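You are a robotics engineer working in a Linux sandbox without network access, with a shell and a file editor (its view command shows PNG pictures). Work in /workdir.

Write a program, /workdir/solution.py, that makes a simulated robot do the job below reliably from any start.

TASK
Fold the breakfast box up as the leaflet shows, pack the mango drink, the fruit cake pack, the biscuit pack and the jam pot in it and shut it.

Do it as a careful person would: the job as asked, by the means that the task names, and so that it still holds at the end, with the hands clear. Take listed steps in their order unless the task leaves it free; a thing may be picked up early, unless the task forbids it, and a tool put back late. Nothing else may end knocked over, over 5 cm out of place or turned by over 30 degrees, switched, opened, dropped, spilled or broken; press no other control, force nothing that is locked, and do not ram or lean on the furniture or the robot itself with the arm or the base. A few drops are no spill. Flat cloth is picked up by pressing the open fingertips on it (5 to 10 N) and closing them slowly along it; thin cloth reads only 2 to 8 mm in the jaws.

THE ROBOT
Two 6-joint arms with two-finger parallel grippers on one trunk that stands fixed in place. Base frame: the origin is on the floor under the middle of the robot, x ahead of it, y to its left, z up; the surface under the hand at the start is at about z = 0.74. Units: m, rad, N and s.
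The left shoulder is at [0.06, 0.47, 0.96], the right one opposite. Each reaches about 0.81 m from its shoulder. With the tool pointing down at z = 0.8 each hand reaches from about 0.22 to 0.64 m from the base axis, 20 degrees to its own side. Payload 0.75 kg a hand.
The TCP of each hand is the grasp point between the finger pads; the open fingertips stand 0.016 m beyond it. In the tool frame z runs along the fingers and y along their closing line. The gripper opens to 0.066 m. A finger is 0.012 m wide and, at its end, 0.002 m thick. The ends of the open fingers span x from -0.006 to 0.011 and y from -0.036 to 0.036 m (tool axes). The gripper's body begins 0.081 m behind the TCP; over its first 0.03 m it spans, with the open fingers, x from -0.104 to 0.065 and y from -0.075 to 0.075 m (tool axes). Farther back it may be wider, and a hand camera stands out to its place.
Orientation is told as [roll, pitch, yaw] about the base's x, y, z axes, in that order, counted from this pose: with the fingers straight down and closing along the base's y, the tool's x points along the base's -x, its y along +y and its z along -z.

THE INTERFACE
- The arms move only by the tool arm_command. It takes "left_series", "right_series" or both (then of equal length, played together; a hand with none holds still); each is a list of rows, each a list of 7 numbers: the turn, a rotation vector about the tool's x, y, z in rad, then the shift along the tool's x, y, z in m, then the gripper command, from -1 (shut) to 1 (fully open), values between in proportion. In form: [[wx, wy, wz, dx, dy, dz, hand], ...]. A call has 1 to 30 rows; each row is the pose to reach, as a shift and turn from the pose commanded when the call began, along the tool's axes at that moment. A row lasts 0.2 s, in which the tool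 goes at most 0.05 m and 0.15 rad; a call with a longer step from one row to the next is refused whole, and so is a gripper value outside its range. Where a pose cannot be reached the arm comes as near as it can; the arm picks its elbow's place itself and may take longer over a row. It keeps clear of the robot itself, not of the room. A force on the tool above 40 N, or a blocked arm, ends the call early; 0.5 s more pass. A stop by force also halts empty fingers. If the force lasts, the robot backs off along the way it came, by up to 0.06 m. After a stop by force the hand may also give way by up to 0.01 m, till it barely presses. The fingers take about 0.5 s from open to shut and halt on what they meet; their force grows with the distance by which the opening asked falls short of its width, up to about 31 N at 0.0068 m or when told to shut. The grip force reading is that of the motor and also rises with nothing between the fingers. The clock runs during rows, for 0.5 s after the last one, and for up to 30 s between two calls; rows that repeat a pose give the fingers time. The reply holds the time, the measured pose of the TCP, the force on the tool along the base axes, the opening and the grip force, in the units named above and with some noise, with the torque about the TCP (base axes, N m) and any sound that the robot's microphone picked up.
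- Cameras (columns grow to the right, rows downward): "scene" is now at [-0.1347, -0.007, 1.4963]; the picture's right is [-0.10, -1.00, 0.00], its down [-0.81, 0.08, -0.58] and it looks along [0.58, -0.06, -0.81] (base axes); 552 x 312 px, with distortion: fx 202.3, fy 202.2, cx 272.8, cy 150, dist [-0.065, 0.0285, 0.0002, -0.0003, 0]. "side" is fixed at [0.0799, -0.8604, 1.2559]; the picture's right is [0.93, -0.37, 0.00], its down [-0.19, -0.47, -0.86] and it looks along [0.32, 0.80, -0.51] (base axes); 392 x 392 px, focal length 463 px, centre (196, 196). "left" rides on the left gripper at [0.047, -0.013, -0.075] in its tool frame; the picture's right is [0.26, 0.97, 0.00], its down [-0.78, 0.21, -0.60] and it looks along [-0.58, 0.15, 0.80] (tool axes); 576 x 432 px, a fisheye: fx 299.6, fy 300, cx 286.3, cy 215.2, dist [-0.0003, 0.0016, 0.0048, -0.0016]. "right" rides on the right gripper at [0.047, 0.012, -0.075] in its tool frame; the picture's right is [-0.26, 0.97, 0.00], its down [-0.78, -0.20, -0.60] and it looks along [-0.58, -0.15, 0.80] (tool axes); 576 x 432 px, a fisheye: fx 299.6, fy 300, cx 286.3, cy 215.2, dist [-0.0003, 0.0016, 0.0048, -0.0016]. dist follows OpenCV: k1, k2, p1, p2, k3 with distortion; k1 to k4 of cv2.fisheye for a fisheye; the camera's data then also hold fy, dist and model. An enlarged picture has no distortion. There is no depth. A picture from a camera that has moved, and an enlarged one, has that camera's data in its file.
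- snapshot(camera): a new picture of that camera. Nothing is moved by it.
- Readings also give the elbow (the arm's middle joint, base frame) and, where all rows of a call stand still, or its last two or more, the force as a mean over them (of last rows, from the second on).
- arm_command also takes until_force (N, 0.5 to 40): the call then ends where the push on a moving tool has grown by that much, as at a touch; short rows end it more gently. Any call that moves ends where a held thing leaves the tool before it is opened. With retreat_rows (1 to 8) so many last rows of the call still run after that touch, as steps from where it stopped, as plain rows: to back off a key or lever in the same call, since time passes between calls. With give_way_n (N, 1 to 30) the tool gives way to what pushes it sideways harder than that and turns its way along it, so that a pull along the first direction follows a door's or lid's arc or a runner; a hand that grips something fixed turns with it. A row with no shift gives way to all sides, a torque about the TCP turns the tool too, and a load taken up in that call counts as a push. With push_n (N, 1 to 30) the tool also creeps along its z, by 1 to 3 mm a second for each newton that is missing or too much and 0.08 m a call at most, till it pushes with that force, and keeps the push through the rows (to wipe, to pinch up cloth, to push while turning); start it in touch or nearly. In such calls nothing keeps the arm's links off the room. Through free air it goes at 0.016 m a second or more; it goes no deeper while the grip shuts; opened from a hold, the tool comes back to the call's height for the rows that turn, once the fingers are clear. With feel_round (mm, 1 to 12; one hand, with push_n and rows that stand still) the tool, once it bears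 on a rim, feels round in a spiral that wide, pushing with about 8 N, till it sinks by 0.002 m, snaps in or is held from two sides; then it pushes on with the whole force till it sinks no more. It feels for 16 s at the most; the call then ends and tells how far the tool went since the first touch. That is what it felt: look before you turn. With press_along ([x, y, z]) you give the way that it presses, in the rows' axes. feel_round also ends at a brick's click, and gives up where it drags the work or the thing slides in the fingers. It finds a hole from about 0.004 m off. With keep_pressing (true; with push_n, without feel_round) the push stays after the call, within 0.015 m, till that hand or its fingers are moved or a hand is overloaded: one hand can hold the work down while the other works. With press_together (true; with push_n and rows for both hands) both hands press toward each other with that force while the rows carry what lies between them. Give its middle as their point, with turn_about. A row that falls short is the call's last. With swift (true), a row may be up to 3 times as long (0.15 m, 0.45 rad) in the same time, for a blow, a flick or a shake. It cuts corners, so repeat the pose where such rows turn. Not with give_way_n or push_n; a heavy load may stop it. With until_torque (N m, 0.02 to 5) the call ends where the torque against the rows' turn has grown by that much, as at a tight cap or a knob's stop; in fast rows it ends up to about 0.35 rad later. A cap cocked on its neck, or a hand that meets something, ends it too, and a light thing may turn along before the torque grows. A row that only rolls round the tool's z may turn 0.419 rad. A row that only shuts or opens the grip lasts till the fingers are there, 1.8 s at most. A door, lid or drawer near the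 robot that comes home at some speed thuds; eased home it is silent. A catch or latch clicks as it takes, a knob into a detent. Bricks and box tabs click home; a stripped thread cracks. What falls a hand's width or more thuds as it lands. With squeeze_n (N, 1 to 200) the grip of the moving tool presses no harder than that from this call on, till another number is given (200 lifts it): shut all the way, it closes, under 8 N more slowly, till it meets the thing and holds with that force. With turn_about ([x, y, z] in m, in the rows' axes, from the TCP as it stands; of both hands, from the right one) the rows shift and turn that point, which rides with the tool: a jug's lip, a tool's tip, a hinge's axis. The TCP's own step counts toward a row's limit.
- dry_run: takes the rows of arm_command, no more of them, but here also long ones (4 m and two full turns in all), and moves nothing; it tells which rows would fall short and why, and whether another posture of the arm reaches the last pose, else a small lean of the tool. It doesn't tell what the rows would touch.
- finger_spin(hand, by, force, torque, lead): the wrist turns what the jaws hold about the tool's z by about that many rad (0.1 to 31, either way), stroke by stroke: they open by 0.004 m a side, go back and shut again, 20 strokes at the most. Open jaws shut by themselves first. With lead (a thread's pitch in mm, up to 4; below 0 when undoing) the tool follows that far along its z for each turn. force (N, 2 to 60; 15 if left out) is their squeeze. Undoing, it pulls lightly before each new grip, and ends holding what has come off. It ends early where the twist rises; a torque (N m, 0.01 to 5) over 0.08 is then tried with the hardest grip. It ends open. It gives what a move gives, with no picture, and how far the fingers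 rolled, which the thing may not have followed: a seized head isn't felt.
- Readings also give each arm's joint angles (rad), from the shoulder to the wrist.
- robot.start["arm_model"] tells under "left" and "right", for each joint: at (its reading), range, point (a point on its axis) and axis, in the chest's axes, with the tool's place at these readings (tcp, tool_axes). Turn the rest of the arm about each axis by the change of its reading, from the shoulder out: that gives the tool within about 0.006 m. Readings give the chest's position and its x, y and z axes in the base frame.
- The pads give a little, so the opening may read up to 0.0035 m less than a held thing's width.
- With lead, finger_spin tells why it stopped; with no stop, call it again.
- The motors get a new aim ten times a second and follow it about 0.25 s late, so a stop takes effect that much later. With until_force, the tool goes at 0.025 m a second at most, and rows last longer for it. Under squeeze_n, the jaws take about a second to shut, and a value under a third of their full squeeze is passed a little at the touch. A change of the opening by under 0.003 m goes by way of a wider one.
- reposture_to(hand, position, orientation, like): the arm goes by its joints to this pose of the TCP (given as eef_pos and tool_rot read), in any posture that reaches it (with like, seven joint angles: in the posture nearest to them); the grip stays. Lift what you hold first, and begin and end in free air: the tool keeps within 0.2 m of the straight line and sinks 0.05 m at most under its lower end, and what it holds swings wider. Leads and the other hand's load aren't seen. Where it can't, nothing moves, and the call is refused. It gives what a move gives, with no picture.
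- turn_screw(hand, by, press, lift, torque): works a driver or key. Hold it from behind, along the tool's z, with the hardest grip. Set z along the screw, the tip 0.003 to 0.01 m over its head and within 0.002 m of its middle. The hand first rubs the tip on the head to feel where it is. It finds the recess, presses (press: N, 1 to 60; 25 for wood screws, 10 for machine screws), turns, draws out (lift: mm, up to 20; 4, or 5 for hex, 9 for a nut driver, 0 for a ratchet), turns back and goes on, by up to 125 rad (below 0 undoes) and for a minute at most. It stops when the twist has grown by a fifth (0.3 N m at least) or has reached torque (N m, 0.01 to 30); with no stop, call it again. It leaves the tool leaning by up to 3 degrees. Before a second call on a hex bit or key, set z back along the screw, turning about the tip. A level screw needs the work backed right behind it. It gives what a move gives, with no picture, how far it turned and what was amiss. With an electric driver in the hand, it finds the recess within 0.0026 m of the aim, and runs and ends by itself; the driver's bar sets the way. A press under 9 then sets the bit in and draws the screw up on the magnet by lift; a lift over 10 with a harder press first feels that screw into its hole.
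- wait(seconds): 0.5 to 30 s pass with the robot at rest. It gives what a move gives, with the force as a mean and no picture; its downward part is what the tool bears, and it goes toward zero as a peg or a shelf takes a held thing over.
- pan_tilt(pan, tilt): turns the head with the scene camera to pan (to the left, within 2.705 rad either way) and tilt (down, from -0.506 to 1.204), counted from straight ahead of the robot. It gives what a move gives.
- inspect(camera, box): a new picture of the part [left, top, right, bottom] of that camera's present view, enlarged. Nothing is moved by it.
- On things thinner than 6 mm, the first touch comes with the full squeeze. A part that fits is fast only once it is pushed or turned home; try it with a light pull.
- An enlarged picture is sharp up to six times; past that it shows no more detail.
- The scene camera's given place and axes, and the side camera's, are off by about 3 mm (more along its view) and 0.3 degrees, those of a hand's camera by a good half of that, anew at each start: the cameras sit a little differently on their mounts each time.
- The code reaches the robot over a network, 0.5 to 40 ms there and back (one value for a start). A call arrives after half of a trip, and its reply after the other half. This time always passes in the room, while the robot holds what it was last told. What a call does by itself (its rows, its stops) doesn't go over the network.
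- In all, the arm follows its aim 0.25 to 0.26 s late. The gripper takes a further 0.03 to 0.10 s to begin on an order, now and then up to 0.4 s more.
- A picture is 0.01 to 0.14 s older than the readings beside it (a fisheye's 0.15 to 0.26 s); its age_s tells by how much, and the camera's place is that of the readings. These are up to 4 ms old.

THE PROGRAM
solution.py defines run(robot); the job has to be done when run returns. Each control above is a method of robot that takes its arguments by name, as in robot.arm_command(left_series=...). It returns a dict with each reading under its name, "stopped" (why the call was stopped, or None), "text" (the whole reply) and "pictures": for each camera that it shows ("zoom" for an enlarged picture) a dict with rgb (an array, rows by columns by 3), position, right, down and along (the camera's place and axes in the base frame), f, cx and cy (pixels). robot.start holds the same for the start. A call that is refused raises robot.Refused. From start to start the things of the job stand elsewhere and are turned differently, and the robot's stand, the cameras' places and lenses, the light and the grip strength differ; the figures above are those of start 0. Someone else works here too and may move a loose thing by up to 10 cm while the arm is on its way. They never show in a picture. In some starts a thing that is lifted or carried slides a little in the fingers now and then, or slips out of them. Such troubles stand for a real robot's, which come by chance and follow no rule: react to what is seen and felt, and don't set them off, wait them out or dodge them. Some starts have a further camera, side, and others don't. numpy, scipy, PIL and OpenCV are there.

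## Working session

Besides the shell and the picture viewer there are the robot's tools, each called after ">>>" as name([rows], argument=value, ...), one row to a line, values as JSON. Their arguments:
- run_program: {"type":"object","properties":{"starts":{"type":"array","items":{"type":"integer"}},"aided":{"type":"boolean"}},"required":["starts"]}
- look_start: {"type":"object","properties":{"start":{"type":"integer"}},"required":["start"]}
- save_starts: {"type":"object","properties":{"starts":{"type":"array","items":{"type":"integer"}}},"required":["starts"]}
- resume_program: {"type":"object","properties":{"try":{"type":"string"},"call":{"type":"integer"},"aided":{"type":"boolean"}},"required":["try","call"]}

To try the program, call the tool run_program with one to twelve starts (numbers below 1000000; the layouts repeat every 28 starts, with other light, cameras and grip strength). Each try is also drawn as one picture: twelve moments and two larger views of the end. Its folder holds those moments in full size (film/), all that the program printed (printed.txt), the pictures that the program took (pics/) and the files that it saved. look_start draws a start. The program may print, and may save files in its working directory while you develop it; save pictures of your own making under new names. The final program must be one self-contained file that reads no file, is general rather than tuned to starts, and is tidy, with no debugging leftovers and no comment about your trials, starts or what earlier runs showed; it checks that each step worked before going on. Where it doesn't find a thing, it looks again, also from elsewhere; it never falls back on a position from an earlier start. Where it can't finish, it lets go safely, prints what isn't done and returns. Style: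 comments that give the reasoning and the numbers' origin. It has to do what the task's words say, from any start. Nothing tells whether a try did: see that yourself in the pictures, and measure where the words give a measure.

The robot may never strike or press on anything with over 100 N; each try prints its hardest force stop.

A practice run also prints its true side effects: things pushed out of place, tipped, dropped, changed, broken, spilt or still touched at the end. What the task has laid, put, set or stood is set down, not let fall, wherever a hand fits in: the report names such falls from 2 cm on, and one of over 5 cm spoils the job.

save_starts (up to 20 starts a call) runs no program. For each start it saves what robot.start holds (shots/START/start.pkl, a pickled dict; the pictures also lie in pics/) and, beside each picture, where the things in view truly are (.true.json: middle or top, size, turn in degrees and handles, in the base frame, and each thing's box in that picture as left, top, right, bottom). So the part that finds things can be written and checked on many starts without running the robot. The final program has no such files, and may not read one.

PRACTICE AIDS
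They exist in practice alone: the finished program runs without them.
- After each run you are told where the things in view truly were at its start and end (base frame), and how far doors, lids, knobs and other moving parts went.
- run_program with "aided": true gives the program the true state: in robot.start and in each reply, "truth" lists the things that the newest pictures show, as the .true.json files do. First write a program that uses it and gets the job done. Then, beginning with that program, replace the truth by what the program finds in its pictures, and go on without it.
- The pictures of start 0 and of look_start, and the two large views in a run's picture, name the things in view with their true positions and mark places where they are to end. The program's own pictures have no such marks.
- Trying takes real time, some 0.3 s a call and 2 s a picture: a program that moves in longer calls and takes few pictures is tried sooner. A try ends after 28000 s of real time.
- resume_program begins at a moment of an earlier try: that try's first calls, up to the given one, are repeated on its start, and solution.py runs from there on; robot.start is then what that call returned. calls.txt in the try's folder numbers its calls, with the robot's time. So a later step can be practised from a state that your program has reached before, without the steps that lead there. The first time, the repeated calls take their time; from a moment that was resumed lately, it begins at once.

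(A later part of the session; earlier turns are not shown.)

```bash
cd /workdir && wc src/*.py && cat mk.sh dev/mkfinal.py
```

```text
  225  1284  9747 src/a_motion.py
   84   508  3546 src/b_box.py
  167  1073  8100 src/c_sight.py
   93   525  4179 src/d_items.py
  148   798  6859 src/e_job.py
  317  1905 16093 src/f_fold.py
  162   969  8466 src/g_lid.py
  217  1423 11656 src/h_pack.py
   79   386  3666 src/i_job.py
   10    20   189 src/j_run.py
 1502  8891 72501 total
#!/bin/bash
cd /workdir; cat src/*.py dev/harness.py dev/ex.py "$@" > solution.py
"""builds the self-contained solution.py: src/*.py without the development lines"""
import glob,re
text=''.join(open(f).read() for f in sorted(glob.glob('/workdir/src/*.py')))
text=''.join(l for l in text.splitlines(True) if not re.match(r'\s*self\.(say|note|mark|peek)\(',l))
compile(text,'solution.py','exec')
open('/workdir/solution.py','w').write(text); print(text.count('\n'),'lines')
```

```bash
cd /workdir && cat src/a_motion.py src/b_box.py
```

```text
import re

import numpy as np
import cv2
from scipy.optimize import least_squares
from scipy.spatial.transform import Rotation as Rot

DOWN = np.diag([-1.0, 1.0, -1.0])
UP = np.array([0.0, 0.0, 1.0])
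JOINTS = [0, 1, 3, 4, 5, 6]
TIP = np.array([0.002, 0.0, 0.016])
UPPER, BEND, FORE, HAND = np.hypot(0.3, 0.05955), np.arctan2(0.05955, 0.3), 0.3, 0.2
Q_LOW = np.array([-2.9, -1.7, 0.5, -2.9, 0.25, -2.9])
Q_HIGH = np.array([2.9, 1.12, 2.95, 2.9, 2.08, 2.9])
STIFF = np.array([250.0, 265.0, 227.0, 78.0, 70.0, 10.0])


def unit(v):
    v = np.asarray(v, float)
    return v / np.linalg.norm(v)


def turn(axis, angle):
    x, y, z = axis
    k = np.array([[0, -z, y], [z, 0, -x], [-y, x, 0]], float)
    return np.eye(3) + np.sin(angle) * k + (1 - np.cos(angle)) * k @ k


def rotvec(R):
    return Rot.from_matrix(R).as_rotvec()


def rotmat(w):
    return Rot.from_rotvec(w).as_matrix()


def tilted(along):
    """The least turn that takes straight down to this direction."""
    axis = np.cross(-UP, unit(along))
    return rotmat(axis / np.sinc(np.arccos(np.clip(-unit(along)[2], -1, 1)) / np.pi))


class Failed(Exception):
    pass


class OutOfReach(Failed):
    pass


class Arm:
    def __init__(self, name, reply):
        self.name = name
        self.side = 1 if name == 'left' else -1
        self.shoulder = np.array([0.06, 0.47 * self.side, 0.96])
        self.offset = np.zeros(6)
        self.read(reply)
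        self.cmd = self.fk(self.q - np.eye(6)[1] * 0.012)
        self.aim_q = self.q.copy()
        self.slack = np.zeros(6)
        self.push = np.zeros(3)
        self.gap = 0.066
        self.aim = (self.p + self.R @ TIP, self.R)

    def read(self, reply):
        n = self.name
        self.q = self.ik(np.array(reply[n + '_eef_pos']),
                         Rot.from_euler('xyz', reply[n + '_tool_rot']).as_matrix() @ DOWN)
        self.p, self.R = self.fk(self.q + self.offset)
        self.force = np.array(reply[n + '_contact_force'])
        self.opening = reply[n + '_finger_gap']
        self.tip = self.p + self.R @ TIP

    def fk(self, q):
        s = -self.side
        A = turn(UP, s * q[0])
        reach = UPPER * np.sin(q[1] + BEND) + FORE * np.sin(q[1] + q[2])
        rise = UPPER * np.cos(q[1] + BEND) + FORE * np.cos(q[1] + q[2])
        R = A @ turn((0, 1, 0), q[1] + q[2]) @ turn(UP, s * q[3]) @ turn((0, 1, 0), q[4]) @ turn(UP, s * q[5])
        return self.shoulder + A @ [reach, 0, rise] + HAND * R[:, 2], R

    def ik(self, p, R):
        s = -self.side
        w = p - HAND * R[:, 2] - self.shoulder
        heading, d = np.arctan2(w[1], w[0]), np.linalg.norm(w)
        elbow = np.arccos(np.clip((d * d - UPPER ** 2 - FORE ** 2) / (2 * UPPER * FORE), -1, 1))
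        lean = np.arccos(w[2] / d) - np.arctan2(FORE * np.sin(elbow), UPPER + FORE * np.cos(elbow))
        W = (turn(UP, heading) @ turn((0, 1, 0), lean + elbow)).T @ R
        return np.array([s * heading, lean - BEND, elbow + BEND, s * np.arctan2(W[1, 2], W[0, 2]),
                         np.arccos(np.clip(W[2, 2], -1, 1)), s * np.arctan2(W[2, 1], -W[2, 0])])

    def jacobian(self, q):
        p, R = self.fk(q)
        moved = [self.fk(q + d) for d in np.eye(6) * 1e-6]
        return np.array([np.r_[p2 - p + (R2 - R) @ TIP, rotvec(R2 @ R.T)] for p2, R2 in moved]).T / 1e-6

    def lead(self, q):
        a, b = UPPER * np.sin(q[1] + BEND), FORE * np.sin(q[1] + q[2])
        sag = np.array([0, 68 * a + 52 * b - 5, 16 - 52 * a - 28 * b, 0, 34 * a + 11 * b - 9, 0])
        band = np.array([3, 9 + 26 * a + 20 * b, 7, 3, 4.5, 3])
        return (band * self.slack - sag) / 1000

    def halt(self, forget):
        """After a stop the robot aims at where the arm is."""
        self.slack = np.zeros(6)
        self.cmd = self.fk(self.q + self.lead(self.q))
        if forget:
            self.aim, self.aim_q, self.push = (self.tip, self.R), self.q, np.zeros(3)

    def joints_for(self, tip, R):
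        return self.ik(tip - R @ TIP, R) - self.offset

    def turning(self, start, end, shares):
        """Tool axes between two poses: the fingers swing the short way, and roll the way that the wrist can."""
        rolls = []
        for tip, R in (start, end):
            outward = tip - self.shoulder
            x, y, _ = tilted(R[:, 2]).T @ R[:, 0]
            bearing = np.arctan2(outward[1], outward[0])
            rolls.append(bearing + (np.arctan2(y, x) - bearing) % (2 * np.pi) - np.pi)
        return [tilted(start[1][:, 2] * (1 - u) + end[1][:, 2] * u) @ turn(UP, rolls[0] * (1 - u) + rolls[1] * u) @ DOWN
                for u in shares]

    def margin(self, tip, R):
        q = self.joints_for(tip, R)
        return min((q - Q_LOW).min(), (Q_HIGH - q).min())


class Body:
    clicks = 0

    def __init__(self, robot):
        self.robot = robot
        self.reply = robot.start
        self.arms = [Arm(n, robot.start) for n in ('left', 'right')]
        self.left, self.right = self.arms
        self.astray = True

    def call(self, name, **args):
        try:
            self.reply = getattr(self.robot, name)(**args)
        except self.robot.Refused as refusal:
            for arm in self.arms:
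                arm.halt(forget=True)
            self.astray = name != 'reposture_to'
            raise Failed(f'the robot refuses: {refusal}') from None
        self.clicks += str(self.reply.get('heard')).count('click')
        for arm in self.arms:
            arm.read(self.reply)
        return self.reply

    def reset(self):
        """Rows count from the robot's last command, which it does not tell; a move by the joints fixes it exactly."""
        for arm in self.arms:
            p, R = arm.cmd
            self.call('reposture_to', hand=arm.name, position=p.tolist(), like=np.insert(arm.ik(p, R), 2, 0).tolist(),
                      orientation=Rot.from_matrix(R @ DOWN).as_euler('xyz').tolist())
        self.astray = False

    def move(self, paths, step=0.035, swing=0.11, hold=0, carrying=False, **options):
        """paths: {arm: [(tip, R, gap[, push]), ...]}"""
        rows = {arm: [] for arm in paths}
        last = {arm: (*arm.aim, arm.gap, arm.push) for arm in paths}
        for k in range(max(map(len, paths.values()))):
            goal = {arm: (*path[min(k, len(path) - 1)], np.zeros(3))[:4] for arm, path in paths.items()}
            n = 1
            for arm, (p, R, _, push) in goal.items():
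                p0, R0, _, push0 = last[arm]
                ramp = np.linalg.norm(push - push0) / 10
                n = max(n, np.linalg.norm(p - p0) / step + ramp, np.linalg.norm(rotvec(R0.T @ R)) / swing + ramp)
            n = int(np.ceil(n - 1e-6))
            for arm, (p, R, gap, push) in goal.items():
                p0, R0, _, push0 = last[arm]
                w = rotvec(R0.T @ R)
                rows[arm] += [(p0 + (p - p0) * u, R0 @ rotmat(w * u), gap, push0 + (push - push0) * u)
                              for u in np.arange(1, n + 1) / n]
            last = goal
        for arm in rows:
            rows[arm] += rows[arm][-1:] * hold
            for p, R, *_ in rows[arm]:
                if arm.margin(p, R) < 0:
                    raise Failed(f'the {arm.name} hand cannot reach {p.round(3)} {arm.joints_for(p, R)}')
        orders = []
        for row in zip(*rows.values()):
            orders.append({arm: (*arm.cmd, arm.gap) for arm in self.arms})
            for arm, (tip, R, gap, push) in zip(rows, row):
                q = arm.joints_for(tip, R)
                arm.slack = np.clip(arm.slack + (q - arm.aim_q) / 0.001, -1, 1)
                arm.aim, arm.aim_q, arm.gap, arm.push = (tip, R), q, gap, push
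                orders[-1][arm] = *arm.fk(q + arm.lead(q) + arm.jacobian(q)[:3].T @ push / STIFF), gap
        moving = list(rows)
        while orders:
            done = self.send(moving, orders, options)
            stopped = self.reply['stopped'] or next((key for key in self.reply if 'out of reach' in key), None)
            if stopped:
                moving, self.astray = self.arms, True
                harmless = 'left the tool' in stopped and not carrying
                for arm in self.arms:
                    arm.halt(forget=not harmless)
                if not harmless:
                    raise (OutOfReach if 'out of reach' in stopped else Failed)(stopped.split(';')[0])
                row = re.search(r'row (\d+)', stopped)
                done = done[:int(row.group(1))] if row else done
                orders = orders[min(done[-1], len(orders) - 1):]
            else:
                orders = orders[done[-1] + 1:]
        return self.reply

    def send(self, arms, orders, options):
        """Plays as many of the orders as fit one call; returns which order each of its rows belongs to."""
        series, belongs = {arm: [] for arm in arms}, []
        origin = {arm: arm.cmd for arm in arms}
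        for k, order in enumerate(orders):
            steps = {arm: (order[arm][0] - arm.cmd[0], rotvec(arm.cmd[1].T @ order[arm][1])) for arm in arms}
            n = 1 + int(max(max(np.linalg.norm(shift) / 0.048, np.linalg.norm(w) / 0.135) for shift, w in steps.values()))
            if belongs and len(belongs) + n > 20:
                break
            belongs += [k] * n
            for arm, (shift, w) in steps.items():
                (p0, R0), (p, R), grip = origin[arm], arm.cmd, float(np.clip(order[arm][2] / 0.033 - 1, -1, 1))
                series[arm] += [[*rotvec(R0.T @ R @ rotmat(w * u)).tolist(), *(R0.T @ (p + shift * u - p0)).tolist(), grip]
                                for u in np.arange(1, n + 1) / n]
                arm.cmd = order[arm][:2]
        self.call('arm_command', **{arm.name + '_series': rows for arm, rows in series.items()}, **options)
        return belongs


TABLE = 0.74
CARD = 3.0


def whole(half):
    return half + [(-x, y) for x, y in half[::-1]]


def mirrored(outline, sx, sy=1):
    return [(sx * x, sy * y) for x, y in outline]


# name: parent, a point of the crease, the way from the crease to the free edge, outline
PANELS = {
    'base': (None, (0, 0), (0, 1), whole([(96.5, -91.5), (96.5, 91.5)])),
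    'front': ('base', (0, -91.5), (0, -1), whole([(96.5, -142.5), (96.5, -91.5)])),
    'top': ('front', (0, -142.5), (0, -1), whole([(92.5, -149.5), (92.5, -142.5)])),
    'inner': ('top', (0, -149.5), (0, -1),
              whole([(35, -197), (37, -199.7), (69, -199.7), (71, -197), (90, -197), (92.5, -149.5)])),
    'back': ('base', (0, 91.5), (0, 1), whole([(96.5, 91.5), (96.5, 142.7)])),
    'lid': ('back', (0, 142.7), (0, 1), whole([(92, 142.7), (92, 315.6)])),
    'flap': ('lid', (0, 315.6), (0, 1), whole([(86, 315.6), (75, 356)])),
}
EAR = [(98.5, 88), (145, 88), (145, 127), (134, 146), (98.5, 146)]
WING = [(92, 148), (99, 150), (108, 155.5), (117, 165), (134, 194), (134, 290), (92, 306)]
SIDES = {'near': 1, 'far': -1}
for _name, _s in SIDES.items():
    PANELS[_name + ' side'] = ('base', (96.5 * _s, 0), (_s, 0),
                               mirrored([(96.5, -88), (146.5, -88), (146.5, 88), (96.5, 88)], _s))
    PANELS[_name + ' back ear'] = (_name + ' side', (0, 88), (0, 1), mirrored(EAR, _s))
    PANELS[_name + ' front ear'] = (_name + ' side', (0, -88), (0, -1), mirrored(EAR, _s, -1))
    PANELS[_name + ' wing'] = ('lid', (92 * _s, 0), (_s, 0), mirrored(WING, _s))


def dotted(outline, pitch=7.0):
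    """The corners of an outline and points between them; also which are no corners."""
    points, plain = [], []
    for a, b in zip(outline, outline[1:] + outline[:1]):
        n = int(np.hypot(b[0] - a[0], b[1] - a[1]) / pitch) + 1
        points += list(np.linspace(a, b, n, endpoint=False))
        plain += [False] + [True] * (n - 1)
    return np.array(points), np.array(plain)


RIMS = {name: dotted(panel[3]) for name, panel in PANELS.items()}


class Box:
    def __init__(self):
        self.pose = np.zeros(3)
        self.angles = dict.fromkeys(PANELS, 0.0)
        self.mirror = 1

    def axes(self):
        return turn(UP, self.pose[2]) * [self.mirror, 1, 1]

    def point(self, mm, pose=None):
        x, y, yaw = self.pose if pose is None else pose
        return np.multiply(mm, [self.mirror, 1, 1]) @ turn(UP, yaw).T / 1000 + [x, y, TABLE]

    def local(self, point):
        return (np.asarray(point) - [*self.pose[:2], TABLE]) @ self.axes() * 1000

    def folded(self, name, mm, **angles):
        """Where a point of the flat blank is with the creases as they are, or as given."""
        p = np.asarray(mm, float)
        while name != 'base':
            parent, (x, y), (u, v), _ = PANELS[name]
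            crease = np.array([x, y, CARD / 2])
            p = (p - crease) @ turn((v, -u, 0), np.radians(angles.get(name, self.angles[name]))).T + crease
            name = parent
        return p

    def underside(self, name, spot, **angles):
        """A spot on the face of a panel that lay on the table, and the way into the card there."""
        point, above = self.folded(name, [(*spot, 0), (*spot, 1)], **angles)
        return point, above - point

    def rims(self, **angles):
        """The outline of each face of each panel, in the base frame."""
        return [self.point(self.folded(name, np.c_[points, np.full(len(points), z)], **angles))
                for name, (points, _) in RIMS.items() for z in (0, CARD)]
```

```bash
cd /workdir && cat src/c_sight.py src/d_items.py
```

```text
def ramp(x, zero, one):
    return np.clip((x - zero) / (one - zero), 0, 1)


def sample(image, uv):
    uv = np.asarray(uv, np.float32)
    return cv2.remap(image, uv[..., 0], uv[..., 1], cv2.INTER_LINEAR)


def silhouette(outlines, shape):
    mask = np.zeros(shape, np.uint8)
    for uv in outlines:
        cv2.fillPoly(mask, [np.round(np.clip(uv, -3000, 3000) * 16).astype(np.int32)], 1, shift=4)
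    return mask


def table_grid(x0, x1, y0, y1, pitch, z=TABLE):
    x, y = np.meshgrid(np.arange(x0, x1, pitch), np.arange(y0, y1, pitch))
    return np.stack([x, y, np.full_like(x, z)], -1)


class View:
    def __init__(self, picture, mount, arm=None):
        self.picture, self.mount, self.arm = picture, mount, arm
        self.play = np.zeros(6)
        self.told = (np.array(picture['position']),
                     np.column_stack([picture['right'], picture['down'], picture['along']]))
        if arm:
            self.q = arm.q.copy()
            p, R = arm.fk(self.q)
            self.told = R.T @ (self.told[0] - p), R.T @ self.told[1]
        rgb = cv2.GaussianBlur(np.asarray(picture['rgb'], np.float32), (0, 0), 0.8)
        self.shape = rgb.shape[:2]
        seen = sample(rgb, self.project(table_grid(0.25, 0.61, -0.55, 0.55, 0.006))).reshape(-1, 3)
        seen = seen[seen.min(1) > 0]
        if len(seen) < 50:
            seen = rgb.reshape(-1, 3)
        white = np.median(seen[seen[:, 2] >= 0.85 * np.percentile(seen[:, 2], 95)], 0)
        self.rgb = r, g, b = np.moveaxis((rgb + 2) / (white + 2), -1, 0)
        self.red, self.yellow = np.log(r / g), np.log(g / b)
        warm = self.red + self.yellow
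        self.tint = r - b
        self.card = (ramp(warm, 0.2, 0.35) * ramp(warm, 1.1, 0.9) * ramp(self.red, 0.45, 0.35)
                     * ramp(self.yellow, 0.08, 0.16) * ramp(r, 0.2, 0.3))
        self.table = ramp(np.hypot(self.red, self.yellow), 0.22, 0.12) * ramp(g, 0.42, 0.55)

    def pose(self):
        p, R = self.told
        if self.arm:
            p0, R0 = self.arm.fk(self.q + self.arm.offset)
            p, R = p0 + R0 @ p, R0 @ R
        error = self.mount + self.play
        return p + R @ error[:3], R @ rotmat(error[3:])

    def project(self, points):
        p, R = self.pose()
        x, y, z = np.moveaxis((points - p) @ R, -1, 0)
        pic = self.picture
        if pic.get('model') == 'fisheye':
            r = np.hypot(x, y) + 1e-12
            t = np.minimum(np.arctan2(r, z), 1.5)
            scale = t * np.polyval([*pic['dist'][::-1], 1], t * t) / r
            a, b = x * scale, y * scale
        else:
            a, b = x / np.maximum(z, 1e-3), y / np.maximum(z, 1e-3)
            if pic.get('model') == 'radial':
                k1, k2, p1, p2, k3 = pic['dist']
                r2 = a * a + b * b
                scale = np.polyval([k3, k2, k1, 1], r2)
                a, b = (a * scale + 2 * p1 * a * b + p2 * (r2 + 2 * a * a),
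                        b * scale + p1 * (r2 + 2 * b * b) + 2 * p2 * a * b)
        return np.stack([pic['cx'] + pic['f'] * a, pic['cy'] + pic.get('fy', pic['f']) * b], -1)

    def shadow(self, points, z=TABLE):
        """Where the lines of sight through these points meet a level plane."""
        eye = self.pose()[0]
        return (eye + (points - eye) * ((z - eye[2]) / (points[..., 2:] - eye[2])))[..., :2]

    def outline(self, box, **angles):
        return silhouette([self.project(rim) for rim in box.rims(**angles)], self.shape)

    def bare(self, box):
        """The share of the box's silhouette that shows table, not counting what the arms hide."""
        inside = self.outline(box) > 0
        return (self.table[inside].sum() + 1) / ((self.table + self.card)[inside].sum() + 1)

    def doubt(self, box, angles):
        """The pixels that the box would cover only with these other angles: those that show card, and all."""
        only = self.outline(box, **angles) > cv2.dilate(self.outline(box), np.ones((9, 9), np.uint8))
        return np.array([self.card[only].sum(), only.sum()])

    def edges(self, box, reach):
        """Pairs points of the box's silhouette with the nearest change from card to table."""
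        outlines = [self.project(rim) for rim in box.rims()]
        mask = silhouette(outlines, self.shape).astype(np.float32)
        along = np.concatenate([np.roll(uv, -1, 0) - np.roll(uv, 1, 0) for uv in outlines])
        twin = np.concatenate([outlines[k ^ 1] for k in range(len(outlines))])
        plain = np.concatenate([np.tile(flags, 2) for _, flags in RIMS.values()])
        uv = np.concatenate(outlines)
        normal = along[:, ::-1] * [1, -1] / (np.linalg.norm(along, axis=1, keepdims=True) + 1e-9)
        cover = sample(mask, uv[:, None] + normal[:, None] * np.array([-5, -2.5, 2.5, 5])[:, None]) @ [1, 1, -1, -1]
        normal *= np.sign(cover)[:, None]
        inside = (uv > 6).all(1) & (uv < np.array(self.shape[::-1]) - 7).all(1)
        index = np.flatnonzero(plain & inside & (abs(cover) > 1.7) & (((uv - twin) * normal).sum(1) >= 0))
        if not len(index):
            return index, uv[index], normal[index]
        steps = np.arange(-reach - 5, reach + 6)
        line = uv[index, None] + normal[index, None] * steps[:, None]
        card, table, tint = (sample(image, line) for image in (self.card, self.table, self.tint))
        n = 2 * reach + 1
        score = sum(card[:, k:k + n] for k in range(5)) * sum(table[:, k:k + n] for k in range(6, 11)) / 25
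        best = np.argmax(score * (1 - 0.3 * abs(steps[5:-5]) / reach), 1)
        near = np.take_along_axis(tint, best[:, None] + np.arange(11), 1)
        on, off = near[:, :2].mean(1), near[:, -2:].mean(1)
        share = np.clip((near[:, 2:-2] - off[:, None]) / np.maximum(on - off, 0.02)[:, None], 0, 1)
        found = uv[index] + normal[index] * (best - reach + share.sum(1) - 3.5)[:, None]
        good = score[np.arange(len(best)), best] > 0.5
        return index[good], found[good], normal[index][good]


def fit(box, views, unknowns, reaches):
    """unknowns: (container, key, spread) - each is changed in place, held near its value by its spread."""
    spread = np.array([s for _, _, s in unknowns])
    moved = np.zeros(len(unknowns))
    for reach in reaches:
        pairs = [view.edges(box, reach) for view in views]

        def misfit():
            points = np.concatenate(box.rims())
            return np.concatenate([((view.project(points[index]) - found) * normal).sum(1)
                                   for view, (index, found, normal) in zip(views, pairs)])

        r = misfit()
        if len(r) < 12:
            return 0, np.inf
        J = []
        for holder, key, s in unknowns:
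            holder[key] += s * 1e-3
            J.append((misfit() - r) / 1e-3)
            holder[key] -= s * 1e-3
        J, step = np.array(J).T, np.zeros(len(unknowns))
        for _ in range(5):
            weight = 0.2 / (1 + ((r + J @ step) / (0.15 * reach)) ** 2)
            step = np.linalg.solve(J.T @ (J * weight[:, None]) + np.eye(len(step)), -J.T @ (weight * r) - moved)
        moved += step
        for (holder, key, _), change in zip(unknowns, step * spread):
            holder[key] += change
    left = abs(r + J @ step)
    return int((left < 1.5).sum()), float(np.median(left))


def search_box(box, view, yaws):
    """Slides the box's silhouette over the whole table for the place with most card and least table in it."""
    pitch, half = 0.005, 0.55
    grid = table_grid(0.2 - half, 0.65 + half, -0.35 - half, 0.35 + half, pitch)
    evidence = sample(view.card - view.table, view.project(grid))
    evidence[(grid[..., 0] < 0.15) | (grid[..., 0] > 0.8)] = 0
    size, best = int(2 * half / pitch), (-np.inf, None)
    for yaw in yaws:
        box.pose[2] = yaw
        shape = silhouette([(view.shadow(rim) - box.pose[:2] + half) / pitch for rim in box.rims()], (size, size))
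        _, score, _, (i, j) = cv2.minMaxLoc(cv2.matchTemplate(evidence, shape.astype(np.float32), cv2.TM_CCORR))
        best = max(best, (score / shape.sum(), (*(grid[j, i, :2] + half), yaw)))
    box.pose[:] = best[1]
    return best[0]


def block(length, width, height):
    return np.array([(x * length / 2, y * width / 2, z * height) for x in (-1, 1) for y in (-1, 1) for z in (0, 1)])


def pack_shapes(length, width, height):
    return [(size, block(*size)) for size in ((length, width, height), (length, height, width))]


def pot_shapes(across, height, lid):
    ring = [(across / 2 * np.cos(a), across / 2 * np.sin(a)) for a in np.radians(np.arange(0, 360, 15))]
    return [((across, across, height), np.array([(x, y, z) for x, y in ring for z in (height - lid, height)])),
            ((height, across, across),
             np.array([(x, y, z + across / 2) for y, z in ring for x in (height / 2 - lid, height / 2)]))]


def grown(mask, pixels):
    return cv2.dilate(mask, np.ones((pixels, pixels), np.uint8))


COMPASS = np.array([(np.cos(a), np.sin(a)) for a in np.radians(np.arange(0, 360, 10))])


class Item:
    def __init__(self, name, shapes, colour, squeeze):
        self.name, self.shapes, self.colour, self.squeeze = name, shapes, colour, squeeze
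        self.size = shapes[0][0]
        self.pose, self.misfit = None, np.inf

    def round(self):
        return self.size[0] == self.size[1]

    def outline(self):
        """Points along the upper rim and halfway down, in the base frame."""
        rim = COMPASS * self.size[0] / 2 if self.round() else dotted(block(*self.size)[[0, 2, 6, 4], :2].tolist())[0]
        points = np.concatenate([np.c_[rim, np.full(len(rim), share * self.size[2])] for share in (0.5, 1)])
        return points @ turn(UP, self.pose[2]).T / 1000 + [*self.pose[:2], TABLE]

    def sightings(self, view, bounds):
        """For each patch of this item's colour: (misfit in mm, pose, size as it lies)."""
        grid = table_grid(*bounds, 0.001)
        uv = view.project(grid)
        red, yellow, light = (sample(image, uv) for image in (view.red, view.yellow, view.rgb.max(0)))
        mask = (self.colour(red, yellow) & (light > 0.2)).astype(np.uint8)
        mask = cv2.morphologyEx(mask, cv2.MORPH_OPEN, np.ones((3, 3), np.uint8))
        dark = ((light < 0.36) & (grown(mask, 9) == 0)).astype(np.uint8)
        hidden = grown(cv2.erode(dark, np.ones((5, 5), np.uint8)), 19)
        patches = {}
        for bridge in (9, 39):
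            count, labels = cv2.connectedComponents(grown(mask, bridge))
            patches.update((patch.sum(), patch) for patch in (labels * mask == k for k in range(1, count)))
        found = []
        for area, patch in patches.items():
            if not 300 < area < 30000:
                continue
            points = grid[patch][:, :2]
            reach = points @ COMPASS.T
            extent, cut = reach.max(0), hidden[patch][reach.argmax(0)] > 0
            pixel = 1000 * np.linalg.norm(grid[patch].mean(0) - view.pose()[0]) / view.picture['f']
            for order, (size, shape) in enumerate(self.shapes):
                def misfit(pose):
                    corners = shape @ turn(UP, pose[2]).T / 1000 + [*pose[:2], TABLE]
                    over = ((view.shadow(corners) @ COMPASS.T).max(0) - extent) * 1000 + pose[3] * pixel
                    return np.r_[np.where(cut & (over > 0), 0.1 * over, over), 4 * (pose[3] - 1.3)]

                best = min((least_squares(misfit, [*points.mean(0), yaw, 1], x_scale=[0.01, 0.01, 0.3, 1], ftol=1e-4)
                            for yaw in np.arange(0, 6.2, 1.05)), key=lambda result: result.cost)
                found.append((np.sqrt(np.mean(best.fun ** 2)) + 0.7 * order + 4 * cut.mean(), tuple(best.x[:3]), size))
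        return sorted(found)


def orange(red, yellow):
    return (red > 0.3) & (yellow > 0.52) & (red > 0.31 * yellow)


def wine(red, yellow):
    return (red > 0.3) & (yellow < 0.6 * red)


def blue(red, yellow):
    return (red < -0.16) & (yellow < -0.16)


def gold(red, yellow):
    return (yellow > 0.45) & (abs(red) < 0.12 + 0.14 * yellow)


def breakfast():
    return [Item('jam pot', pot_shapes(43, 35, 8), gold, 14),
            Item('biscuit pack', pack_shapes(75, 45, 26), blue, 5),
            Item('mango drink', pack_shapes(84, 46, 33), orange, 14),
            Item('fruit cake pack', pack_shapes(80, 50, 32), wine, 4.5)]
```

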